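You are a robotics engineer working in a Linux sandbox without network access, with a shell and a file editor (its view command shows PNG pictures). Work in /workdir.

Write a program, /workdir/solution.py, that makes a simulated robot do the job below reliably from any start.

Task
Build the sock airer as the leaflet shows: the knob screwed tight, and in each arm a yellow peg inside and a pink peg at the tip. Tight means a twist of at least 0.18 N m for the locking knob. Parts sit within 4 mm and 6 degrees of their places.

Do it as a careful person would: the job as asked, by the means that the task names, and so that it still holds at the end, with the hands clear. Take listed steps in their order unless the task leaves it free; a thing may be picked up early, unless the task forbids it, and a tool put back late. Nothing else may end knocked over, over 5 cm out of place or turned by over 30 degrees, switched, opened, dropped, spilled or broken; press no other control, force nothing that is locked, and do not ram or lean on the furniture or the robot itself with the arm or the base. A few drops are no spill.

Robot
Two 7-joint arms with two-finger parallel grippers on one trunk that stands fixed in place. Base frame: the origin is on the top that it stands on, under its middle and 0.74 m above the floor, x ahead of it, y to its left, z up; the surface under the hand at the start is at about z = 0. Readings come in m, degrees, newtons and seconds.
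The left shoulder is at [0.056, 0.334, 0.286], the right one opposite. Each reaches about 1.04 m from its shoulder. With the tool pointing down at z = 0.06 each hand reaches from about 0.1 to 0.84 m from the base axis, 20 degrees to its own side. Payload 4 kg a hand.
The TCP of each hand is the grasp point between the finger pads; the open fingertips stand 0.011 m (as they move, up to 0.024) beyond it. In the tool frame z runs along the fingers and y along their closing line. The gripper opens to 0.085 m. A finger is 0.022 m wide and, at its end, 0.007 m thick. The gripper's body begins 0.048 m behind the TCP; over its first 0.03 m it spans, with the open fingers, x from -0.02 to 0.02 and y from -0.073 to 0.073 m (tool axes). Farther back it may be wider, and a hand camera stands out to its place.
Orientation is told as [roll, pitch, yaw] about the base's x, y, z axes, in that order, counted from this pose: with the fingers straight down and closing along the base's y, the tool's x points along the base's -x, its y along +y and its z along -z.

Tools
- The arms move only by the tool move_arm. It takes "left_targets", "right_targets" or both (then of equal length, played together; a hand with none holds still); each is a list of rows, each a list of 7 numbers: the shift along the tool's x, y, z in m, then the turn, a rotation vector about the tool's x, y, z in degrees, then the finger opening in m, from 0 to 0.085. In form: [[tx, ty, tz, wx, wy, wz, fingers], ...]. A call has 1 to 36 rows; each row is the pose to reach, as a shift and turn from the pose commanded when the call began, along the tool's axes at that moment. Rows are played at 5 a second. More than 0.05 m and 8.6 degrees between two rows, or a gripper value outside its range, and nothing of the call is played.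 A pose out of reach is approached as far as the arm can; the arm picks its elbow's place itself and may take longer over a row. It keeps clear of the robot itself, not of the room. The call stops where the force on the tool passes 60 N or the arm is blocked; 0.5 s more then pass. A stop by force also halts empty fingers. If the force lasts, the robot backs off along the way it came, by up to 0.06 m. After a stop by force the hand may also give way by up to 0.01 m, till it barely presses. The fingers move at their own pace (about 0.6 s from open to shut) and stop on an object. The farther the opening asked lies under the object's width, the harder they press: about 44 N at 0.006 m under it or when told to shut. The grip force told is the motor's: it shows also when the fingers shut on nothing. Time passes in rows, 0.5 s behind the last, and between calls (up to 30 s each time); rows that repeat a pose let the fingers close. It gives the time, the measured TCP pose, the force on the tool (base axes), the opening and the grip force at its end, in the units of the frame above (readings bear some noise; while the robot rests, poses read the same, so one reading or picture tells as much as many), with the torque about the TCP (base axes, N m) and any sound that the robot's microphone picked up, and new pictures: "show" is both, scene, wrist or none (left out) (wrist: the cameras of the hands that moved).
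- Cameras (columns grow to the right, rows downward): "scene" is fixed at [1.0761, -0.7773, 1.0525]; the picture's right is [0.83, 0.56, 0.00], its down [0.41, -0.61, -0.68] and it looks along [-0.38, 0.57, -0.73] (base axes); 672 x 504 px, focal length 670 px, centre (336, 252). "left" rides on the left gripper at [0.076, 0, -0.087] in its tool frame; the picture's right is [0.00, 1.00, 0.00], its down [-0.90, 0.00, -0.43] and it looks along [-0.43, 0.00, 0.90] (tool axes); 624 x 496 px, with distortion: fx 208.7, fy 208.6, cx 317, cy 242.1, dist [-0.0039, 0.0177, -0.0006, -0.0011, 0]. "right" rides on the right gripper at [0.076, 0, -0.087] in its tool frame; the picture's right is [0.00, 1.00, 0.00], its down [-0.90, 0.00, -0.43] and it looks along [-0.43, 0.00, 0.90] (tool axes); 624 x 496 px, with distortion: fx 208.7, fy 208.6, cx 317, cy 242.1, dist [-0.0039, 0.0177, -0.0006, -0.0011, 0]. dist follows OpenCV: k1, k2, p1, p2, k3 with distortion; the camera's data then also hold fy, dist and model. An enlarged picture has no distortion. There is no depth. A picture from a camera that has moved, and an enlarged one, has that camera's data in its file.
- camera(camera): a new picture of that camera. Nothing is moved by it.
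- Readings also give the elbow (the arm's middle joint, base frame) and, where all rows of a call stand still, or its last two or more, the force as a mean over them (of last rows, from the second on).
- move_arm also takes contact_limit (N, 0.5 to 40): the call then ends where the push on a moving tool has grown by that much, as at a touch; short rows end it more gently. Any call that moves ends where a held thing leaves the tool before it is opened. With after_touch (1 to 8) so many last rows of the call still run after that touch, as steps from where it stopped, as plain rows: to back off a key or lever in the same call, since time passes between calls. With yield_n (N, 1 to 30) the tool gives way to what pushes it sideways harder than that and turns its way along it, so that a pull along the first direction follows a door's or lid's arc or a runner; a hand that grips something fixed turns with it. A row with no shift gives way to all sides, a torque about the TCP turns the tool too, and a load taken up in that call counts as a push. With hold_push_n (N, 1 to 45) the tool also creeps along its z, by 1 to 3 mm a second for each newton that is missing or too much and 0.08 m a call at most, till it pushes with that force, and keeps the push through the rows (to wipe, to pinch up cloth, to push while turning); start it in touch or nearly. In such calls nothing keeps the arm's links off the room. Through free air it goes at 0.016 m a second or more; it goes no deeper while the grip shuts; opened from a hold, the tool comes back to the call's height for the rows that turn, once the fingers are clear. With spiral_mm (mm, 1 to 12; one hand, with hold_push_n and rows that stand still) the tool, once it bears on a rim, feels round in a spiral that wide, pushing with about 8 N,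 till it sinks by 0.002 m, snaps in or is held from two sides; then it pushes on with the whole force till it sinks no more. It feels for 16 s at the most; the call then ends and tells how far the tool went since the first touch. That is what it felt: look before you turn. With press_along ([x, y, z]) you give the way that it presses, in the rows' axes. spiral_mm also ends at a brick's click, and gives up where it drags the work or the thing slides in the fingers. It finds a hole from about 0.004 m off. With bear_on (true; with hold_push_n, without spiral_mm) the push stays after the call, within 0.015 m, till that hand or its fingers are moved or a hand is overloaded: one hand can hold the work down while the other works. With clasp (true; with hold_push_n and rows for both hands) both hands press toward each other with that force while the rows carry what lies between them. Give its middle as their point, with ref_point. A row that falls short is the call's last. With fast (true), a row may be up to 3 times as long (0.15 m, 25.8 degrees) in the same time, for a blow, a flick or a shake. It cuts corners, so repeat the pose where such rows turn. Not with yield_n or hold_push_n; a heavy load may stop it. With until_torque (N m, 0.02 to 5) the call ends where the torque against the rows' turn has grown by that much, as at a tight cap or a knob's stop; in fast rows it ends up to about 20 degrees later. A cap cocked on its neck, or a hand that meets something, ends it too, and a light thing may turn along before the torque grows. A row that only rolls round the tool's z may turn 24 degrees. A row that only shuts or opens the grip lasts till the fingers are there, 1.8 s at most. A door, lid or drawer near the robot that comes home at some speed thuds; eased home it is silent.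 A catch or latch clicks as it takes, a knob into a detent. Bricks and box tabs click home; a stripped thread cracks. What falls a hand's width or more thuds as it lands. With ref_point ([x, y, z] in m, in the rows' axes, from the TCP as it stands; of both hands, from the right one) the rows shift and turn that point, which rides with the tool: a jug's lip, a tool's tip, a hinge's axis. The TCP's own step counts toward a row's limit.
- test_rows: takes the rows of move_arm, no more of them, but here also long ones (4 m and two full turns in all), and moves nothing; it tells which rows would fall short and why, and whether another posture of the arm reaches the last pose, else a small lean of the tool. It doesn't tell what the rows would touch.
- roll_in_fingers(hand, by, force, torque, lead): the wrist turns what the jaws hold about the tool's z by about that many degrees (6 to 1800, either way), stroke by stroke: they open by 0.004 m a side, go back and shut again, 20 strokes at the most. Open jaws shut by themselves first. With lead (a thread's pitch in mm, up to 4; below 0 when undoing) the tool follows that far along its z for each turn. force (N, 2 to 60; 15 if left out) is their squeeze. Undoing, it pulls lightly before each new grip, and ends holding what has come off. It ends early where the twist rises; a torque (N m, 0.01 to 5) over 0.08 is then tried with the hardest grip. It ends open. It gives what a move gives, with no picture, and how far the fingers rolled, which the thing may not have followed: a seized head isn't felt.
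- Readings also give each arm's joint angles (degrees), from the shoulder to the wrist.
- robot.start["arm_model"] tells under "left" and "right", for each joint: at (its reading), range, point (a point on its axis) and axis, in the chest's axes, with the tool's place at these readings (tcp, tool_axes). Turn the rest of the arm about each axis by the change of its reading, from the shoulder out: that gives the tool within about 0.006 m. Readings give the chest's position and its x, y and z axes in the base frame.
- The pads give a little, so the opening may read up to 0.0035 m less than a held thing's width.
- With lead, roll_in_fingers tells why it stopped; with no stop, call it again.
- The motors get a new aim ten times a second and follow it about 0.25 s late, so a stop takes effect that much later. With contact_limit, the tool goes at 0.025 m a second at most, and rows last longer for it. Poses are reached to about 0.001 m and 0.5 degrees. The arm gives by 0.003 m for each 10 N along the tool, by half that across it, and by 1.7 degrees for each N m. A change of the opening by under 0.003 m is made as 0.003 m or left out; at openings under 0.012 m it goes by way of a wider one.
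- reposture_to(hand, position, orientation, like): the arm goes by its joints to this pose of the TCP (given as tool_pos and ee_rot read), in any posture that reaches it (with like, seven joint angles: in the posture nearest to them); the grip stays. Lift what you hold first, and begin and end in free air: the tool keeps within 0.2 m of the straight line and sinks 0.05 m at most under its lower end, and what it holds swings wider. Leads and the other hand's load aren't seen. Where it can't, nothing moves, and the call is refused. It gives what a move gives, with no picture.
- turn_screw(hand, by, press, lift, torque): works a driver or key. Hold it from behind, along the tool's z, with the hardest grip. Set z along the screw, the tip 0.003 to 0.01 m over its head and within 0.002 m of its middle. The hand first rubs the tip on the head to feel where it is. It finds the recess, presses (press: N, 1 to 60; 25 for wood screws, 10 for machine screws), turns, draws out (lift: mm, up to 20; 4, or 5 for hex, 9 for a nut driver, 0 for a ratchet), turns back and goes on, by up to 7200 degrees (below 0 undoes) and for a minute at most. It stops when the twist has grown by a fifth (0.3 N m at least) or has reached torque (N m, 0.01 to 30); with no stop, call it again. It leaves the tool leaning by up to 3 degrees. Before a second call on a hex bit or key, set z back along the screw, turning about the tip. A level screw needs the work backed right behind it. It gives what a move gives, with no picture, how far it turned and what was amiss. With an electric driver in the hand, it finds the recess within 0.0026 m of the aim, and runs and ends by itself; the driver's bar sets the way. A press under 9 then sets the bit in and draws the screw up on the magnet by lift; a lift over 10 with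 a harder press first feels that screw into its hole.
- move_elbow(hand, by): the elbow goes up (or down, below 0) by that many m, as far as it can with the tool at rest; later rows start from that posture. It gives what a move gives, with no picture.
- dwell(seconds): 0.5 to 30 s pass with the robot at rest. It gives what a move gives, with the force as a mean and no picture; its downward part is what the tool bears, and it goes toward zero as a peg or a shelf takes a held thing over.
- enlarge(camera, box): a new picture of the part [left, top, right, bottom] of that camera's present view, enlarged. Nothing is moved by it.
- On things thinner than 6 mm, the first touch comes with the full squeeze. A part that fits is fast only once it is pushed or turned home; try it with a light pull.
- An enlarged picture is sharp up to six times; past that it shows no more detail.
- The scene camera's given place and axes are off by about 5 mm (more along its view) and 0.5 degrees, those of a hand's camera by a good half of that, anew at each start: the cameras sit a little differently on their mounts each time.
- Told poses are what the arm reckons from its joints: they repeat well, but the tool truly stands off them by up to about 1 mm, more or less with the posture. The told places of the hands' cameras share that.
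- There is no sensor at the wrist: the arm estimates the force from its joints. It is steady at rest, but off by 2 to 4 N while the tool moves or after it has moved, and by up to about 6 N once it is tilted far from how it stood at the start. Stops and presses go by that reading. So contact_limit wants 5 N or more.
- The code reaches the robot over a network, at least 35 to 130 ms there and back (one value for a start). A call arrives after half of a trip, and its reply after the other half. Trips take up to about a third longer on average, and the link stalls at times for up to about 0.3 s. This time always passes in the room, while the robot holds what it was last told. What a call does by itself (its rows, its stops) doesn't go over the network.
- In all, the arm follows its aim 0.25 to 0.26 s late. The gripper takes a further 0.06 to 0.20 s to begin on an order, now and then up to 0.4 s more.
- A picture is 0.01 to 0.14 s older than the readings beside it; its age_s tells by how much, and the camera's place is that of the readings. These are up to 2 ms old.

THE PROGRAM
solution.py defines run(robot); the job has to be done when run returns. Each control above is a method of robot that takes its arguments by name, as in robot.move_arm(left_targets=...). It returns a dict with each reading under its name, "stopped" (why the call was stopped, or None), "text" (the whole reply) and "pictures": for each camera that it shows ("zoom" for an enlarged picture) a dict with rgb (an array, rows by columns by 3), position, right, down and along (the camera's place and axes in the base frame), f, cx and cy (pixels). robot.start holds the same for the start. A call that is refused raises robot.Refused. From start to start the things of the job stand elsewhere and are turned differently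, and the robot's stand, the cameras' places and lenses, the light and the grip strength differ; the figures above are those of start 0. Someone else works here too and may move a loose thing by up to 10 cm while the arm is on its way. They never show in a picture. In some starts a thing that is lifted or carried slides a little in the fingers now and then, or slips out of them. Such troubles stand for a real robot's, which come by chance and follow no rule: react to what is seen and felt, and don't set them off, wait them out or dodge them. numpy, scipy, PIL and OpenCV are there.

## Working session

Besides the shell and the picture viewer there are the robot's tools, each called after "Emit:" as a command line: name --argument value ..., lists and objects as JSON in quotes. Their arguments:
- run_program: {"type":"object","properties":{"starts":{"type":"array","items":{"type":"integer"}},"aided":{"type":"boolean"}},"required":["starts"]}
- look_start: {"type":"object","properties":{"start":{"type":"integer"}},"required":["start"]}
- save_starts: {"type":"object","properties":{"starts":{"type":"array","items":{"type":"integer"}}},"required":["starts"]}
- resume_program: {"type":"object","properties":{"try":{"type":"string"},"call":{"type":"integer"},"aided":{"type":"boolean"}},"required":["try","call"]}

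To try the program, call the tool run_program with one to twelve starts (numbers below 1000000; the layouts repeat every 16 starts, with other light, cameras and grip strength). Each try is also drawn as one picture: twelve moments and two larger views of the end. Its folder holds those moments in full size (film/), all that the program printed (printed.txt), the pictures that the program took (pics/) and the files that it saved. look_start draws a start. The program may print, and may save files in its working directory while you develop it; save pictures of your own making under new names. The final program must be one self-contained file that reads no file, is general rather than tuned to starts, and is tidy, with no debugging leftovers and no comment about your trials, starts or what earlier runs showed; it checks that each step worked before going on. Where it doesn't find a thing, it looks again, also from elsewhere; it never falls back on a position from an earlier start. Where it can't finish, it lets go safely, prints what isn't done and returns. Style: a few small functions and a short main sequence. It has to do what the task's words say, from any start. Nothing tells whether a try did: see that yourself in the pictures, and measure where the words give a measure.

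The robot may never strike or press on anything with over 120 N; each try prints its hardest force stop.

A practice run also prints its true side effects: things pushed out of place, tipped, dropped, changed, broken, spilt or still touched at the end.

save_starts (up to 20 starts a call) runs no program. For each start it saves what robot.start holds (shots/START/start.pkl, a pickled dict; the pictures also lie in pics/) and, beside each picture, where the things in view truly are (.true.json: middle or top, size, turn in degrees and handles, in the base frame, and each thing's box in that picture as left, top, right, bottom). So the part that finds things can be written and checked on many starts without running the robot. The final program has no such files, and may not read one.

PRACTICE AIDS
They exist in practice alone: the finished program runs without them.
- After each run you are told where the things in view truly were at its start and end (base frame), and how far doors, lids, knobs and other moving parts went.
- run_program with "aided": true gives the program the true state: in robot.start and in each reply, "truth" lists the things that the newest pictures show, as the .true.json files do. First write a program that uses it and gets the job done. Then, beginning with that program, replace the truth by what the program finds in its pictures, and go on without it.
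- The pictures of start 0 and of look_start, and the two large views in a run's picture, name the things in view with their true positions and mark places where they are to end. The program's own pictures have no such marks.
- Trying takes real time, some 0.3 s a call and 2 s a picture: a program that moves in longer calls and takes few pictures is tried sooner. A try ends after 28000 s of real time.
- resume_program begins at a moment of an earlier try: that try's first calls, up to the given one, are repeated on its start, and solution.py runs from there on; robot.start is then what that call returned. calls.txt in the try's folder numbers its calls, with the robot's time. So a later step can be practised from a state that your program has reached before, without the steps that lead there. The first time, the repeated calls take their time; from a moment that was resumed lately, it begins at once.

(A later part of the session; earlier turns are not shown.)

```bash
cd /workdir && cat src/80_handling.py src/90_main.py exp/dbg.py exp/q2.py
```

```text
# ---------------------------------------------------------------- handling parts

CLEAR_HEIGHT, MOUTH, GIVE = 0.178, 2.5 * MM, 0.3 * MM
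KNOB_PITCH, KNOB_TORQUE = 1.25, 0.3


def grip(hand, T, width):
    """Closes in on a grip from just behind it and shuts the fingers; backs off if they don't get the part."""
    opening = hand.asked
    hand.trim(back(T, 0.025))
    if not hand.line(T, contact_limit=8) or gap(hand.T, T)[0] < 0.002:
        hand.trim(T)
        hand.fingers(0)
        if abs(hand.opening - width) <= 4:
            return
        hand.fingers(opening)
    hand.line(back(hand.T, HOVER))
    raise Trouble("the fingers did not get the part")


def let_go(hand, opening):
    hand.held = None
    hand.fingers(opening)
    hand.line(back(hand.T, HOVER))


def pick_up(room, kind):
    """Lifts the part of a kind that is best to get, after a close look at it."""
    planner = Planner(room, kind)
    plan = planner.pickup(room.lying(kind))
    for looks in range(4):
        if plan is None:
            raise Trouble(f"there is no room to grip the {kind.name}")
        hand, part, T = plan.hand, plan.part, plan.part.T @ plan.grasp.T
        distance, angle = gap(back(T, HOVER), hand.T)
        if looks and distance < 0.015 and angle < 12:
            break
        room.go(hand, back(T, HOVER), plan.opening, [T, *plan.away])
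        if looks < 3:
            measure_loose(room, hand, part)
            plan = planner.pickup([part], stay=hand)
    hand.asked = min(plan.opening, OPEN)
    room.failed_grips.append(T)
    grip(hand, T, plan.grasp.width)
    hand.take(part)
    aside, up, away = plan.away
    if hand.play(straight(hand.T, aside) + straight(aside, up), contact_limit=12):
        hand.line(T)
        let_go(hand, plan.opening)
        raise Trouble(f"the {kind.name} does not come free")
    room.failed_grips.pop()
    hand.line(away)


def pass_over(room, giver, plan):
    """Hands the held part to the other hand, high over the table."""
    part, taker = giver.held, giver.other
    room.go(giver, plan.place @ inverse(giver.hold))
    measure_held(room, giver)
    T = part.T @ plan.grasp.T
    taker.travel(back(T, HOVER), room.things, plan.opening, [T])
    measure_held(room, giver, taker)
    grip(taker, part.T @ plan.grasp.T, plan.grasp.width)
    taker.take(part)
    let_go(giver, plan.release)


def put_down(room, hand):
    """Lays the held part on a free spot in its tray."""
    part, others = hand.held, [*room.besides(hand.held), *hand.other.parked_bodies, hand.column]
    spots = [apply(tray.T, (x * MM, y * MM, 0.004)) for name, tray in room.fixtures.items() if part.kind in TRAYS.get(name, ())
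             for x in (-80, 0, 80) for y in (-50, 10, 50)]
    opening, options, room.stale = min(hand.opening + 14, OPEN), [], True
    for spot, yaw in itertools.product(spots, range(0, 360, 30)):
        T = pose(spot, turn(Z, yaw) @ DOWN)
        T = shifted(T, Z * (spot[2] - min(part.at(T @ hand.hold).bottom, Body(gripper(hand.opening), T).bottom)))
        above = shifted(T, Z * 0.02)
        space = min(clearance(body, others, 0.018) for body in (part.at(above @ hand.hold), Body(gripper(opening), above)))
        options.append((hand.kinematics.strain(T[None])[0] + (0.018 - space) / MM, T))
    for _, T in sorted(options, key=lambda option: option[0]):
        if limbs_clear(hand, [back(T, HOVER), T], others):
            room.go(hand, back(T, HOVER), onward=[T])
            hand.line(T, 0.004, contact_limit=6)
            return let_go(hand, opening)
    raise Trouble("there is no place to put the part down")


def enter(hand, mouth, feel):
    """Lowers the part from just over its seat into the mouth, with feel also by feeling round; tells if it went in."""
    inside = shifted(mouth, -Z * (MOUTH + 0.0055))
    hand.line(shifted(mouth, Z * 0.002), contact_limit=8)
    hand.trim(mouth)
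    hand.line(inside, 0.002, contact_limit=7)
    if feel and hand.T[2, 3] > inside[2, 3] + 0.002:
        hand.play([hand.T] * 2, hold_push_n=9, spiral_mm=4, press_along=(-hand.T[2, :3]).tolist())
    return hand.T[2, 3] < inside[2, 3] + 0.002


def push(hand, height, strokes=5):
    """Pushes straight down till the tool is past a height or gets no further, giving way to the sides."""
    rest = hand.force
    for _ in range(strokes):
        before, force = hand.T[2, 3], hand.force - rest
        aside = np.sign(force) * np.maximum(np.abs(force) - 2, 0) * GIVE / 2
        hand.line(shifted(hand.T, (*aside[:2], height - before - 0.002)), contact_limit=30)
        if hand.T[2, 3] < height - MM or hand.T[2, 3] > before - 0.5 * MM:
            break
    return max(hand.force[2] - rest[2], 0) * GIVE


def screw(hand):
    """Turns the knob down the stud, stroke by stroke; tells whether it got tight."""
    hand.held = None
    for _ in range(4):
        reply = hand.call("roll_in_fingers", hand=hand.side, by=1800, lead=KNOB_PITCH, torque=KNOB_TORQUE, force=15)
        hand.asked = hand.opening
        if "torque asked" in (reply["stopped"] or ""):
            return True
    return False


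def beside_seat(hand, seat, home):
    """Tool poses that hold the part clear of the airer and beside its seat, first where it least hides the seat."""
    def hiding(T):
        return hidden(points, apply(T, CAMERA[:3, 3]), [Body(gripper(hand.opening), T), hand.held.at(T @ hand.hold)]).mean()

    points = apply(seat.holder.T, seat.holder.solid.skin)
    points = points[np.linalg.norm(points - seat.T[:3, 3], axis=1) < 0.04]
    over = shifted(home @ inverse(hand.hold), Z * (CLEAR_HEIGHT - hand.held.at(home).bottom))
    poses = np.array([shifted(over, turn(Z, yaw_of(seat.T) + way) @ (0.032, 0, 0)) for way in range(0, 360, 45)])
    return poses[np.argsort([hiding(T) for T in poses] + np.minimum(hand.kinematics.strain(poses), 20) / 20)]


def insert(room, hand, planner, plan):
    """Measures the held part against its seat and pushes it in. After a miss it looks again and feels for the way."""
    part, seat = hand.held, plan.seat
    for attempt, yaw in enumerate((0, 0, 6, -6) if part.kind is HUBS else (0, 0, 0)):
        for T in beside_seat(hand, seat, seat.T @ plan.spin)[attempt::2][:2]:
            room.go(hand, T, onward=[seat.T @ plan.spin @ inverse(hand.hold)])
            measure_held(room, hand)
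            if measure_seat(room, hand, seat):
                break
        else:
            raise Trouble("the airer is not where it was")
        plan = planner.delivery_to(hand, part, inverse(hand.hold), hand.opening, seat, plan.spin)
        if plan is None:
            raise Trouble(f"the {part.kind.name} has slid in the fingers")
        T = seat.T @ plan.spin @ upright((0, 0, 0), yaw) @ inverse(hand.hold)
        over = shifted(T, Z * (CLEAR_HEIGHT - part.at(seat.T).bottom))
        hand.line(over)
        if enter(hand, shifted(T, Z * (part.kind.entry + MOUTH)), feel=attempt > 0):
            strain = push(hand, T[2, 3] + plan.short, 1 if part.kind is KNOBS else 5)
            with contextlib.suppress(Trouble):
                measure_held(room, hand)
            offset = seat.offset(part.T)
            if offset.aside < 0.005 and offset.above < part.kind.entry - 0.002 and offset.angle < 15:
                return leave_in_seat(room, hand, plan, strain)
        hand.line(shifted(hand.T, Z * (over[2, 3] - hand.T[2, 3])))
    raise Trouble(f"the {part.kind.name} does not go into its seat")


def leave_in_seat(room, hand, plan, strain):
    """Lets go of a part that is in its seat, a knob that is held squarely only once it is screwed down."""
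    part, seat, tight = hand.held, plan.seat, False
    room.loose.remove(part)
    seat.part = part
    if part.kind is KNOBS and hand.hold[2, 2] < -0.997 and np.linalg.norm(hand.hold[:2, 3]) < 0.0025:
        tight = screw(hand)
    else:
        hand.line(shifted(hand.T, Z * strain))
    let_go(hand, max(plan.opening, hand.asked))
    inspect(room, hand, seat)
    seat.home &= tight or part.kind is not KNOBS


def drive_home(room, seat):
    """Presses a part that stands proud into its seat with the fingertips, or screws the knob down."""
    part, (point, opening) = seat.part, seat.kind.drive
    others, leans = room.besides(part), (0,) if part.kind is KNOBS else (0, -15, 15)
    grips = np.array([pose(np.array(point) * MM, turn(Z, yaw) @ DOWN @ turn(Y, lean)) @ pose(-Z * fingertip(opening) * MM)
                      for yaw in range(0, 360, 30) for lean in leans])
    poses = levelled(part.T, part.T[2, 3]) @ grips
    options = sorted((hand.kinematics.strain(poses)[i] + turning_cost(hand.T, poses)[i], h, i)
                     for h, hand in enumerate(room.hands) for i in range(len(poses)))
    for _, h, i in options:
        hand = room.hands[h]
        if (clearance(Body(gripper(opening), poses[i]), others, ROOMY) > TIGHTEST
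                and limbs_clear(hand, [back(poses[i], HOVER), poses[i]], others)):
            break
    else:
        raise Trouble(f"no hand gets at the {part.kind.name}")
    room.go(hand, back(poses[i], HOVER), opening, [poses[i]])
    if inspect(room, hand, seat) is not hand or gap(hand.T, back(poses[i], HOVER))[0] > 0.005:
        room.go(hand, back(poses[i], HOVER), opening, [poses[i]])
    T = pose(apply(part.T, np.array(point) * MM), poses[i][:3, :3]) @ pose(-Z * fingertip(opening) * MM)
    hand.trim(back(T, 0.02 if part.kind is KNOBS else 0.003))
    if part.kind is KNOBS:
        hand.line(T, contact_limit=8)
        tight = screw(hand)
    else:
        tight = push(hand, T[2, 3] - seat.offset(part.T).above) >= 0
    hand.line(back(T, HOVER))
    inspect(room, hand, seat)
    seat.home &= tight


def deliver(room, hand):
    """Takes the held part on: into a seat, to the other hand if that one can do better, or else back to the table."""
    part = hand.held
    if part.mishaps > 1:
        return put_down(room, hand)
    measure_held(room, hand)
    planner, held = Planner(room, part.kind), (hand, part, inverse(hand.hold), hand.opening)
    delivery = planner.delivery(*held)
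    handover = planner.handover(*held) if delivery is None or delivery.cost > 8 else None
    if handover and (delivery is None or handover.cost + 2 < delivery.cost):
        return pass_over(room, hand, handover)
    if delivery is None:
        raise Trouble(f"the {part.kind.name} cannot go in as it is held")
    return insert(room, hand, planner, delivery)
# ---------------------------------------------------------------- the job

def next_step(room, kind):
    """Does the next thing that brings a part of this kind nearer to its seat."""
    holding = [hand for hand in room.hands if hand.held]
    proud = [seat for seat in room.seats if seat.kind is kind and seat.part and not seat.home]
    if holding:
        deliver(room, holding[0])
    elif proud:
        drive_home(room, proud[0])
    elif room.stale:
        survey(room, kind)
    elif room.lying(kind):
        pick_up(room, kind)
    else:
        raise Trouble(f"no {kind.name} is in sight")


def take_stock(room):
    """After a mishap: notes what has left the fingers and draws the hands away from the work."""
    for hand in room.hands:
        if hand.held and hand.opening < 4:
            room.leads.append(hand.held.middle)
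            hand.held = None
        elif hand.held:
            hand.held.mishaps += 1
        if hand.T[2, 3] < 0.22:
            hand.line(shifted(hand.T, Z * 0.04), contact_limit=10)


def mount_all(room, kind, problems):
    """Fits all parts of a kind and reviews the airer; after a mishap it looks round anew. Tells whether it got done."""
    lost = not room.fixtures
    for _ in range(16 + 6 * kind.count):
        try:
            if lost:
                get_bearings(room)
                lost = False
            if not any(seat.kind is kind for seat in room.seats):
                room.add_seats(kind)
            due = [other for other in KINDS[:KINDS.index(kind) + 1] if room.unfinished(other)]
            if due:
                next_step(room, due[0])
            elif kind is not HUBS:
                review(room)
            if not due and not any(room.unfinished(other) for other in KINDS[:KINDS.index(kind) + 1]):
                return True
        except problems as problem:
            print(f"Looking again: {problem}.")
            with contextlib.suppress(*problems):
                take_stock(room)
            lost = True
    return False


def run(robot):
    room, problems = Room(robot), (Trouble, robot.Refused)
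    all(mount_all(room, kind, problems) for kind in KINDS)
    for hand in room.hands:
        with contextlib.suppress(*problems):
            if hand.held:
                put_down(room, hand)
        with contextlib.suppress(*problems):
            room.park(hand)
    undone = [f"{kind.name} ({room.unfinished(kind)} of {kind.count})" for kind in KINDS if room.unfinished(kind)]
    print("Not done: " + ", ".join(undone) if undone else "The airer is built.")
import pickle,time,sys
np.set_printoptions(precision=2,suppress=True,linewidth=200)
LOG=[]; OUT=open('trace.txt','w'); CLOCK=[0,time.time()]
_print=print
def say(*a): _print(f'{CLOCK[0]:6.1f}/{time.time()-CLOCK[1]:4.0f}',*a,file=OUT,flush=True)
def show6(x): return np.round(x*[1e3,1e3,1e3,57.3,57.3,57.3],1)
NAMES={id(v):k for k,v in dict(STAND=STAND,HEXAGON=HEXAGON,STUD=STUD,HUB=HUB,ARM=ARM,KNOB=KNOB,PEG=PEG,PEG_TRAY=PEG_TRAY,ARM_TRAY=ARM_TRAY,LEAFLET=LEAFLET,COLUMN=COLUMN,UPPER_ARM=UPPER_ARM,FOREARM=FOREARM).items()}
def pack(bodies): return [(NAMES[id(b.solid)],b.T.copy(),b.colour) for b in bodies if id(b.solid) in NAMES]
def where(T): return f"p={np.round(T[:3,3]*1e3,1)} yaw={yaw_of(T):.1f} tilt={tilt_of(T):.1f}"
def caller(n=2):
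    f=sys._getframe(n); names=[]
    while f and len(names)<2:
        if f.f_code.co_name not in('inner','best_fit','refit','<genexpr>','<listcomp>','<lambda>','line','play') and not f.f_code.co_name.startswith('_'): names.append(f.f_code.co_name)
        f=f.f_back
    return '<'.join(names)
_call=Hand.call; NCALL=[0]
def _call2(self,control,**k):
    r=_call(self,control,**k); CLOCK[0]=r.get('time',CLOCK[0]); NCALL[0]+=1
    if control!='enlarge':
        rows=k.get(self.side+'_targets',[])
        say(f"   c{NCALL[0]} {self.side[0]} {control if not rows else len(rows)} {caller()} p={np.round(self.T[:3,3]*1e3,1)} F={self.read('wrist_force')} op={self.read('opening')*1e3:.1f}",self.read('joint angles').round() if len(rows)>5 or not rows else '',(r['stopped'] or '')[:130],*[l[:200] for l in r['text'].split('\n') if l.split(':')[0] not in r and 'mean' not in l and 'stopped' not in l][:2])
    return r
Hand.call=_call2
_look=Hand.look
def _look2(self,point=None,radius=1.0):
    v=_look(self,point,radius); p=dict(self.readings['pictures']['zoom']); p['rgb']=cv2.imencode('.jpg',p['rgb'],[1,93,cv2.IMWRITE_JPEG_SAMPLING_FACTOR,cv2.IMWRITE_JPEG_SAMPLING_FACTOR_444])[1]
    v.entry=dict(tag=f'v{len(LOG)}',why=caller(),pic=p,mount=self.mount,side=self.side,hands=[(x.T,x.opening*MM) for x in (self,self.other)],point=point,things=pack(ROOM[0].things),bodies=[],fits=[]); LOG.append(v.entry); return v
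Hand.look=_look2
DEPTH=[0]
def _wrap(name):
    fn=globals()[name]
    def inner(body,*a,**k):
        DEPTH[0]+=1; t=time.time()
        try: f=fn(body,*a,**k)
        finally: DEPTH[0]-=1
        if not DEPTH[0]:
            views=[x for y in a for x in (y if isinstance(y,list) else [y]) if isinstance(x,View)]
            e=views[0].entry; e['bodies']+=pack([body.at(f.T)]); e['fits'].append((body.T.copy(),f.score,f.seen))
            say(f" fit {e['tag']} {caller()} {body.colour or ''}{NAMES[id(body.solid)]} {where(f.T)} score={f.score:.2f} seen={f.seen:.0f} d={show6(difference(f.T,body.T))} {time.time()-t:.1f}s")
        return f
    globals()[name]=inner
for _n in('fit','best_fit','refit'):
    if _n in globals(): _wrap(_n)
_identify=identify
def identify(kind,view,rough,others,likely=None):
    DEPTH[0]+=1; t=time.time()
    try: f=_identify(kind,view,rough,others,likely)
    finally: DEPTH[0]-=1
    e=view.entry; e['bodies']+=pack([Part(kind,f.T)]); e['fits'].append((rough,f.score,f.seen)); e['likely']=likely
    say(f" idn {e['tag']} {caller()} {kind.name} {where(f.T)} score={f.score:.2f} seen={f.seen:.0f}", '' if likely is None else f'd={show6(difference(f.T,likely))}',f"{time.time()-t:.1f}s")
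    return f
def _step(name,owner=None):
    fn=getattr(owner,name) if owner else globals()[name]
    def inner(*a,**k):
        if not owner: say('>>',name,*[x.side if isinstance(x,Hand) else x.name if isinstance(x,Kind) else x.kind.name if isinstance(x,Seat) else '' for x in a])
        t=time.time(); r=fn(*a,**k)
        if owner: say('  plan',name,r and {k:(round(float(v),3) if isinstance(v,float) else v.side if isinstance(v,Hand) else (v.family,v.width) if isinstance(v,Grasp) else np.round(v.T[:3,3]*1e3) if isinstance(v,(Seat,Body)) else v if isinstance(v,int) else '') for k,v in r._asdict().items() if k not in('away','spin','place')},f'{time.time()-t:.1f}s')
        elif name in('enter','screw','push'): say('<<',name,r)
        elif name=='inspect': say('<< inspect home',a[2].home)
        return r
    setattr(owner,name,inner) if owner else globals().__setitem__(name,inner)
for _n in 'survey pick_up pass_over put_down enter push screw insert leave_in_seat drive_home review inspect follow_stand take_stock explore'.split(): _step(_n)
for _n in ('pickup','handover'): _step(_n,Planner)
TROUBLES=[]
def print(*a):
    say('!!',*a); TROUBLES.append(f"{CLOCK[0]:.0f}:"+' '.join(map(str,a)).replace('Looking again: ','').replace('the ','')); save()
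    if len(TROUBLES)>MAXT: raise KeyboardInterrupt
MAXT=8
_run=run
def run(robot):
    import traceback
    try: _run(robot)
    except KeyboardInterrupt: pass
    except Exception: say(traceback.format_exc()); _print(traceback.format_exc()[-600:])
    finally:
        save(); _print(' | '.join(TROUBLES),f'real {time.time()-CLOCK[1]:.0f}s')
ROOM=[None]; _init=Room.__init__
def _init2(self,robot): _init(self,robot); ROOM[0]=self
Room.__init__=_init2
def save():
    room=ROOM[0]; pickle.dump(LOG,open('log.pkl','wb'))
    pickle.dump(dict(things=pack(room.things),mounts=[h.mount for h in room.hands],start={k:v for k,v in room.hands[0].robot.start.items() if k!='truth'}),open('room.pkl','wb'))
def run(robot):
    np.set_printoptions(precision=1,suppress=True,linewidth=200)
    R=dict(robot.start); out=open('q.txt','w')
    def T(): return pose(R['right_tool_pos'],Rotation.from_euler('xyz',R['right_ee_rot'],True).as_matrix()@DOWN)
    def F(): return np.array(R['right_wrist_force'])
    def go(G,op=0.0,note='',**k):
        n=int(np.ceil(gap(G,T())[0]/0.04+1e-6)); rows=[]
        for i in range(1,n+1):
            D=inverse(T())@nudged(T(),difference(G,T())*i/n); rows.append([*map(float,np.r_[D[:3,3],np.degrees(rotvec(D[:3,:3]))]),op])
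        R.update(robot.move_arm(right_targets=rows,**k))
        print(f"{G[2,3]*1e3:.1f}",T()[:3,3]*1e3,np.array(R['right_ee_rot']),F(),np.array(R['right_moment'])*100,note,R['stopped'] or '',file=out,flush=True)
    def shot(n):
        P=np.array([0.52,-0.16,0.09])-[1.0761,-0.7773,1.0525]; u=336+670*(P@[0.83,0.56,0])/(P@[-0.38,0.57,-0.73]); v=252+670*(P@[0.41,-0.61,-0.68])/(P@[-0.38,0.57,-0.73])
        cv2.imwrite(f'q{n}.png',robot.enlarge(camera='scene',box=[int(u-80),int(v-60),int(u+80),int(v+60)])['pictures']['zoom']['rgb'][:,:,::-1])
    arm=upright((0.4955,-0.1508,0.1306),-25.7); hinge=arm@pose((0.008,0,0)); A=T(); rest=F(); lever=0.084
    tilt=0; depth=0; aside=np.zeros(2); n=0
    for k in range(22):
        frame=hinge@pose(R=turn(Y,tilt)); f=(F()-rest)@frame[:3,:3]
        if f[2]>24: break
        want=np.clip(f[2]*lever/0.11,0,7.5); new=min(max(want,tilt),tilt+2)
        depth+=max(0.003-np.radians(new-tilt)*lever,0); tilt=new
        aside+=np.sign(f[:2])*np.maximum(abs(f[:2])-1,0)*0.2e-3
        go(hinge@pose(R=turn(Y,tilt))@pose((*aside,-depth))@inverse(hinge)@A,note=f'tilt {tilt:.1f} depth {depth*1e3:.1f} aside {aside*1e3} f {f}')
        if k%4==3 and n<4: shot(n:=n+1)
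    shot(50)
    go(hinge@pose((*aside*0,-min(depth,0.0275)))@inverse(hinge)@A)
    go(T(),0.025); go(T(),0.025); go(shifted(T(),-0.05*T()[:3,2]),0.025); shot(100)
```

```bash
cd /workdir; cat dev.py sl.py tr.sh sub.py build.py; ls runs runs/017_start49 tmp exp
```

```text
# development helpers: load the sources, draw overlays
import glob,pickle,json,time,sys
for f in sorted(glob.glob('/workdir/src/*.py')): exec(compile(open(f).read(),f,'exec'))
np.set_printoptions(precision=2,suppress=True,linewidth=170)
def draw(view,bodies,others=(),sc=1,text=''):
    im=cv2.resize(view.image[:,:,::-1].clip(0,255).astype(np.uint8),None,fx=sc,fy=sc,interpolation=cv2.INTER_CUBIC)
    for b in bodies:
        i,o=visible_edges(b,view,[x for x in others if x is not b]);e=b.solid.edges
        p=view.project(apply(b.T,e.points[i]-e.along[i]*.3));q=view.project(apply(b.T,e.points[i]+e.along[i]*.3))
        col={'pink':(255,0,0),'yellow':(0,0,0),'blue':(0,255,255)}.get(b.colour,(0,0,255))
        for a,c in zip(p,q): cv2.line(im,tuple(((a+.5)*sc*16-8).astype(int)),tuple(((c+.5)*sc*16-8).astype(int)),col,1,cv2.LINE_AA,4)
    cv2.putText(im,text,(4,14),0,0.5,(0,0,255),1)
    return im
def sheet(ims,out='tmp/a.png',cols=3,sc=1):
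    H=max(i.shape[0] for i in ims);W=max(i.shape[1] for i in ims);M=np.zeros((-(-len(ims)//cols)*H,cols*W,3),np.uint8)
    for k,i in enumerate(ims): M[k//cols*H:k//cols*H+i.shape[0],k%cols*W:k%cols*W+i.shape[1]]=i
    cv2.imwrite(out,M if sc==1 else cv2.resize(M,None,fx=sc,fy=sc,interpolation=cv2.INTER_AREA))
def show6(x): return np.round(x*[1e3,1e3,1e3,57.3,57.3,57.3],2)
SOL=dict(STAND=STAND,HEXAGON=HEXAGON,STUD=STUD,HUB=HUB,ARM=ARM,KNOB=KNOB,PEG=PEG,PEG_TRAY=PEG_TRAY,ARM_TRAY=ARM_TRAY,LEAFLET=LEAFLET,COLUMN=COLUMN,UPPER_ARM=UPPER_ARM,FOREARM=FOREARM)
def rundir(run): return glob.glob(f'/workdir/runs/{run}*')[0]
def load(run): return {e['tag']:e for e in pickle.load(open(rundir(run)+'/log.pkl','rb'))}
def view_of(e):
    p=dict(e['pic'])
    if p['rgb'].ndim<3: p['rgb']=cv2.imdecode(p['rgb'],1)
    return View(p,e['mount'],[Body(gripper(round(min(o,.085)/MM)),T) for T,o in e['hands']])
def unpack(L): return [Body(SOL[n],T,c) for n,T,c in L]
def bodies_of(e): return unpack(e.get('bodies',[]))
# sl.py run cols scale tags...   -> tmp/a.png ; a tag may be run:tag; +tag draws all known things; -tag draws none
exec(open('/workdir/dev.py').read())
import fnmatch,functools
ld=functools.cache(load); ims=[]
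for p in sys.argv[4:]:
    run,p=p.split(':') if ':' in p else (sys.argv[1],p); Lg=ld(run); mode=p[0] if p[0] in '+-' else ''
    for t in Lg:
        e=Lg[t]
        if fnmatch.fnmatch(t,p.lstrip('+-')) or fnmatch.fnmatch(e.get('why',''),p.lstrip('+-')):
            b=unpack(e['things']) if mode=='+' else [] if mode=='-' else bodies_of(e)
            fixed=[x for x in unpack(e.get('things',[])) if x.solid in(PEG_TRAY,) and mode=='' and all(y.solid is not x.solid for y in b)]
            ims.append(draw(view_of(e),b,b+fixed,1,run[-2:]+' '+t+' '+e.get('why','')+' '+' '.join(f'{f[1]:.2f}' for f in e.get('fits',[]))))
sheet(ims,'/workdir/tmp/a.png',int(sys.argv[2]),float(sys.argv[3]))
#!/bin/bash
# tr.sh run t0 t1 [c]: trace between two times; c keeps the calls
f=$(ls -d /workdir/runs/$1*)/trace.txt
awk -F/ -v a=$2 -v b=$3 '$1+0>=a && $1+0<=b' $f | { if [ -z "$4" ]; then grep -v "   c[0-9]"; else cat; fi; } | grep -v "find_fixture<" | sed -E 's#/ *[0-9]+ # #; s/ +/ /g; s/ [0-9.]+s$//; s/score=//; s/seen=//' | cut -c1-${W:-170}
def sub(p,old,new):
    p='/workdir/src/'+p if '/' not in p else p
    import glob; p=glob.glob(p+'*')[0]; s=open(p).read(); assert s.count(old)==1,(p,s.count(old),old); open(p,'w').write(s.replace(old,new))
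#!/usr/bin/env python3
# build.py [extra files...]: concatenates src/*.py and the given experiment files into solution.py
import sys,glob
files=sorted(glob.glob('/workdir/src/*.py'))+sys.argv[1:]
text='\n\n\n'.join(open(f).read().strip('\n') for f in files)+'\n'
compile(text,'solution.py','exec'); open('/workdir/solution.py','w').write(text); print(len(text.split('\n')),'lines')
exp:
base.py
dbg.py
e1.py
e2.py
g1.py
kin.py
p0.py
p1.py
p2.py
p3.py
p4.py
q1.py
q2.py
s1.py
s2.py
state.py

runs:
002_start12
003_start12
004_start12
005_start12
006_start12
007_start12
008_start12
009_start12
010_start16
010_start17
010_start18
010_start20
010_start23
010_start24
010_start25
010_start27
010_start29
010_start30
011_start33
011_start36
011_start40
012_start32
012_start33
012_start34
012_start36
012_start39
012_start40
012_start41
012_start42
012_start43
012_start44
012_start45
012_start46
013_start12
014_start51
015_start51
016_start51
017_start48
017_start49
017_start50
017_start53
018_start53
019_start53

runs/017_start49:
calls.txt
film
film.png
log.pkl
pics
printed.txt
room.pkl
solution.py
trace.txt

tmp:
E12.pkl
a.png
b.png
b0.png
b1.png
both.sh
col.pkl
dev_engine.py
g1.pkl
g1.py
g2.pkl
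g2.py
g3.py
g4.py
ik1.py
ims33.pkl
ims43.pkl
m0.png
m1.png
m2.png
meas.py
meas2.py
o1.txt
o2.txt
pushes.py
q.sh
scene0.pkl
scene1.pkl
scene10.pkl
scene11.pkl
scene12.pkl
scene13.pkl
scene14.pkl
scene2.pkl
scene4.pkl
scene7.pkl
scene8.pkl
scene9.pkl
t1.py
t10.py
t11.py
t12.py
t13.py
t14.py
t15.py
t16.py
t17.py
t18.py
t2.py
t3.py
t4.py
t5.py
t6.py
t7.py
t8.py
t9.py
```

```bash
cd /workdir && cat tmp/pushes.py; for r in 48 49 50 53; do echo == $r; cat runs/017_start$r/printed.txt | cut -c1-900; done; python3 tmp/pushes.py 017_start48 2>&1 | tail -30
```

```text
import re,sys,glob
for r in sys.argv[1:]:
    L=open(glob.glob(f'/workdir/runs/{r}*')[0]+'/trace.txt').read().split('\n'); kind=''; cur=None; n=0
    print(r)
    for l in L:
        m=re.search(r'>> (pick_up|drive_home) +(.*)',l)
        if m: kind=m[1][0]+':'+m[2].strip()[:4]
        if '>> push' in l: cur=[l.split('/')[0].strip(),kind]
        m=re.search(r'push<.*p=\[(.*?)\] F=\[(.*?)\]',l)
        if m and cur: cur.append(f"{float(m[1].split()[2]):.0f}/{float(m[2].split()[2]):.0f}N")
        m=re.search(r'fit v\d+ inspect.* p=\[(.*?)\].*tilt=(\S+) score=(\S+)',l)
        if m and cur: cur.append(f"[{float(m[1].split()[2]):.0f} {m[3]}]")
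        if '<< inspect' in l and cur:
            if 'arm' not in cur[1] and 'hub' not in cur[1] and n<16: print('  ',*cur,l.split()[-1]); n+=1
            cur=None
== 48
207:fingers did not get part. | 272:part slipped out of fingers. | 732:yellow peg is not seen well in fingers. | 975:yellow peg is not where it was. | 1015:yellow peg is not where it was. | 1103:pink peg is not where it was. | 1160:pink peg has slid in fingers. | 1524:Not done: pink peg (6 of 6) real 2246s
== 49
1009:The airer is built. real 1252s
== 50
224:fingers did not get part. | 793:yellow peg is not in its seat. | 1075:fingers did not get part. | 1148:fingers did not get part. | 1220:left hand found no way to its goal. | 1223:left hand found no way to its goal. | 1286:airer is not where it was. | 1316:airer is not where it was. | 1376:airer is not where it was. real 1842s
== 53
1372:Not done: pink peg (6 of 6) real 2449s
017_start48
   514.4 p:lock 181/1N [142 0.78] True
   767.3 p:yell 180/5N 176/6N [147 0.88] False
   777.3 d:yell 180/4N 178/5N [141 0.91] True
   821.8 p:yell 172/8N 171/14N 169/16N 164/12N [142 0.92] True
   860.0 p:yell 174/8N 168/10N [145 0.96] False
   870.5 d:yell 181/6N 179/9N 178/10N 177/10N [144 0.94] False
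   878.5 d:yell 180/5N 179/7N 178/7N [143 0.97] False
   885.0 d:yell 180/4N 179/6N 178/7N [143 0.94] False
   892.1 d:yell 180/5N 179/6N 178/8N 178/9N [143 0.93] False
   898.5 d:yell 180/4N 179/6N 178/7N [142 0.96] True
   932.8 p:yell 172/9N 166/11N [142 0.96] True
   964.7 p:yell 173/10N 168/8N [142 0.90] True
   1074.6 p:yell 174/7N 167/10N [145 0.87] False
   1084.8 d:yell 181/6N 178/8N 177/9N [142 0.80] True
   1195.9 p:pink 170/5N 165/6N [148 0.85] False
   1206.0 d:pink 181/5N 178/6N [146 0.86] False
```

```bash
cd /workdir && W=200 ./tr.sh 017_start48 660 735 c
```

```text
 702.6 c411 l roll_in_fingers screw<leave_in_seat p=[565.1 -19.4 174.8] F=[ 0.4 -1.2 -0.4] op=51.2 [34. 48. -2. 58. 2. 75. -8.] the twist at the wrist rose to the torque asked for
 702.6 << screw True
 703.3 c412 l 1 fingers<let_go p=[565.1 -19.4 174.8] F=[ 0.3 -1.2 -0.4] op=51.2 
 704.2 c413 l 2 let_go<leave_in_seat p=[565.1 -19.7 234.7] F=[ 1.8 -1.4 -1.5] op=51.2 
 704.2 >> inspect left locking knob
 704.2 fit v151 measure_seat<inspect STAND p=[564.5 -18.7 0.1] yaw=7.7 tilt=0.1 0.90 55 d=[-0.3 0.3 0.1 -0.1 -0. -0. ]
 704.2 fit v152 inspect<leave_in_seat blueKNOB p=[564.8 -19.3 141.5] yaw=7.4 tilt=0.1 0.78 330 d=[ 0.4 -0.9 -7.5 0.1 0.1 -0.2]
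 704.2 << inspect home True
 704.2 >> review 
 709.0 c416 l 15 travel<park p=[423.6 538.5 360.9] F=[ 0.6 -0.7 -1.4] op=51.2 [-14. 15. 22. 80. -5. 86. 5.] 
 713.1 c417 r 14 travel<go p=[540.6 -7. 298.1] F=[ 0.5 -1.5 -0.2] op=85.3 [ 21. 42. -32. 51. 21. 91. -75.] 
 713.1 fit v153 review<mount_all ARM p=[588.8 -14.4 130.2] yaw=6.5 tilt=1.4 0.88 373 d=[ 1.6 -1.5 -0.4 1.4 0.3 -0.8]
 713.1 fit v153 review<mount_all ARM p=[574.7 6.7 130.3] yaw=67.0 tilt=6.9 0.90 310 d=[ 2. 2. -0.3 -0.1 6.9 -0.5]
 713.1 fit v153 review<mount_all ARM p=[551.6 0.9 130.6] yaw=126.5 tilt=0.3 0.85 264 d=[ 1.8 -1.1 -0. 0.3 0.1 -0.9]
 713.1 fit v153 review<mount_all ARM p=[542.1 -20.6 130.4] yaw=-173.4 tilt=0.7 0.92 283 d=[ 1.4 -0.5 -0.2 0.6 0.3 -0.8]
 713.1 fit v153 review<mount_all ARM p=[556.5 -39.3 130.8] yaw=-113.2 tilt=0.3 0.86 392 d=[ 0.7 -2.1 0.2 0. 0.3 -1.3]
 713.1 fit v153 review<mount_all ARM p=[579.3 -36.7 130.6] yaw=-53.2 tilt=0.5 0.94 303 d=[ 1.2 -1.3 0. -0.2 0.5 -0.9]
 713.1 fit v153 review<mount_all blueKNOB p=[565.2 -18.1 140.8] yaw=7.5 tilt=0.3 0.81 280 d=[0.4 1.2 0.2 0.2 0.2 0. ]
 713.1 >> pick_up yellow peg
 713.1 plan pickup {'cost': 2.515, 'part': array([524., 179., 38.]), 'hand': 'right', 'grasp': ((1, 345, -1), 21), 'opening': 35}
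 719.6 c419 r 9 travel<go p=[501. 180.3 127.8] F=[ 0.9 -2.3 0. ] op=34.7 [ 43. 56. -29. 59. 41. 67. -76.] 
 719.6 idn v154 measure_loose<pick_up yellow peg p=[524.3 179.8 38. ] yaw=89.8 tilt=0.0 0.68 72 d=[ 0.2 1.2 -0. 0.1 0.5 0.1]
 719.6 plan pickup {'cost': 2.477, 'part': array([524., 180., 38.]), 'hand': 'right', 'grasp': ((1, 345, -1), 21), 'opening': 35}
 720.9 c421 r 1 trim<grip p=[511. 179.9 92.9] F=[ 2.7 -2.8 -0.6] op=34.7 
 722.4 c422 r 1 trim<grip p=[512. 179.7 93.2] F=[-0.3 -2. -1.3] op=34.7 
 723.1 c423 r 1 trim<grip p=[511.7 179.8 93.3] F=[ 0.1 -2. -0.4] op=34.7 
 724.7 c424 r 1 grip<pick_up p=[517.5 179.7 69.2] F=[ 0.1 -1.9 0.5] op=34.7 
 725.4 c425 r 1 trim<grip p=[517.5 179.7 69.7] F=[ 0.1 -1.9 0.7] op=34.7 
 726.4 c426 r 1 trim<grip p=[518.4 180.1 69.9] F=[-1.5 -1.4 -0.4] op=34.7 
 727.1 c427 r 1 trim<grip p=[517.5 179.8 69.6] F=[-1. -1.8 1.8] op=34.7 
 728.2 c428 r 1 fingers<grip p=[517.6 179.6 69.2] F=[-0.6 -2.5 1.3] op=20.8 
 730.6 c429 r 2 pick_up<next_step p=[517.4 180.9 109.3] F=[-0.5 -3.8 -0.8] op=20.8 
 731.5 c430 r 2 pick_up<next_step p=[502.1 179.1 167.5] F=[ 0.3 -1.4 -1.1] op=20.8 
 731.5 fit v155 measure_held<deliver yellowPEG p=[508.8 178.9 134.9] yaw=90.1 tilt=2.7 0.25 71 d=[-0.2 -0.1 -1.4 0.5 3.1 0.4]
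 731.5 fit v155 measure_held<deliver yellowPEG p=[508.9 178.9 136. ] yaw=89.5 tilt=4.5 0.28 69 d=[-0.1 -0.1 -0.3 1.2 4.9 -0.2]
 731.5 !! Looking again: the yellow peg is not seen well in the fingers.
 731.5 >> take_stock 
 734.0 c432 r 1 take_stock<mount_all p=[502.7 179. 207.6] F=[ 0.6 -1.2 -0.4] op=20.8 
```

```bash
cd /workdir && grep -n "!!" runs/017_start*/trace.txt | cut -c1-140; grep -n "<< enter" runs/017_start53/trace.txt | cut -c1-60 | tr '\n' ';'; echo; grep -n "<< enter" runs/017_start50/trace.txt | cut -c1-60 | tr '\n' ';'; echo; grep -n "<< enter" runs/017_start48/trace.txt | cut -c1-60 | tr '\n' ';'
```

```text
runs/017_start48/trace.txt:191: 207.3/ 236 !! Looking again: the fingers did not get the part.
runs/017_start48/trace.txt:246: 272.1/ 308 !! Looking again: the part slipped out of the fingers.
runs/017_start48/trace.txt:552: 731.5/ 864 !! Looking again: the yellow peg is not seen well in the fingers.
runs/017_start48/trace.txt:902: 975.4/1209 !! Looking again: the yellow peg is not where it was.
runs/017_start48/trace.txt:932:1014.9/1266 !! Looking again: the yellow peg is not where it was.
runs/017_start48/trace.txt:1038:1103.3/1407 !! Looking again: the pink peg is not where it was.
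runs/017_start48/trace.txt:1086:1160.5/1479 !! Looking again: the pink peg has slid in the fingers.
runs/017_start48/trace.txt:1972:1523.7/2246 !! Not done: pink peg (6 of 6)
runs/017_start49/trace.txt:988:1009.3/1252 !! The airer is built.
runs/017_start50/trace.txt:194: 223.9/ 254 !! Looking again: the fingers did not get the part.
runs/017_start50/trace.txt:638: 793.1/ 989 !! Looking again: the yellow peg is not in its seat.
runs/017_start50/trace.txt:926:1075.4/1360 !! Looking again: the fingers did not get the part.
runs/017_start50/trace.txt:979:1147.8/1445 !! Looking again: the fingers did not get the part.
runs/017_start50/trace.txt:1042:1219.9/1558 !! Looking again: the left hand found no way to its goal.
runs/017_start50/trace.txt:1045:1223.0/1577 !! Looking again: the left hand found no way to its goal.
runs/017_start50/trace.txt:1100:1286.4/1701 !! Looking again: the airer is not where it was.
runs/017_start50/trace.txt:1122:1316.5/1748 !! Looking again: the airer is not where it was.
runs/017_start50/trace.txt:1174:1376.5/1842 !! Looking again: the airer is not where it was.
runs/017_start53/trace.txt:2176:1372.5/2449 !! Not done: pink peg (6 of 6)
83: 129.6/ 154 << enter True;122: 167.0/ 196 << enter True;163: 200.2/ 234 << enter True;204: 234.1/ 273 << enter True;245: 271.1/ 319 << enter True;282: 299.4/ 358 << enter True;322: 338.0/ 405 << enter True;372: 379.1/ 458 << enter True;427: 597.3/ 726 << enter True;470: 641.5/ 783 << enter True;514: 678.9/ 837 << enter True;555: 709.0/ 876 << enter True;598: 741.4/ 918 << enter True;672: 815.9/1009 << enter True;768: 873.1/1100 << enter True;
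84: 137.4/ 157 << enter True;124: 170.4/ 196 << enter True;165: 203.9/ 234 << enter True;262: 310.0/ 354 << enter True;301: 341.9/ 391 << enter True;342: 378.0/ 436 << enter True;403: 438.5/ 517 << enter True;453: 482.6/ 567 << enter True;524: 717.0/ 883 << enter True;567: 754.8/ 929 << enter False;580: 764.5/ 941 << enter True;700: 876.5/1078 << enter True;741: 915.6/1121 << enter True;782: 952.6/1167 << enter True;824: 985.0/1211 << enter True;869:1028.5/1288 << enter True;1032:1212.7/1531 << enter True;
81: 118.2/ 140 << enter True;123: 157.6/ 181 << enter True;164: 189.9/ 217 << enter True;314: 352.2/ 405 << enter True;354: 383.1/ 443 << enter True;395: 416.7/ 484 << enter True;457: 470.3/ 544 << enter True;508: 514.4/ 590 << enter True;581: 767.3/ 904 << enter True;658: 821.8/ 976 << enter True;702: 860.0/1028 << enter True;839: 932.8/1138 << enter True;883: 964.7/1184 << enter True;985:1074.6/1350 << enter True;1112:1195.9/1533 << enter True;
```

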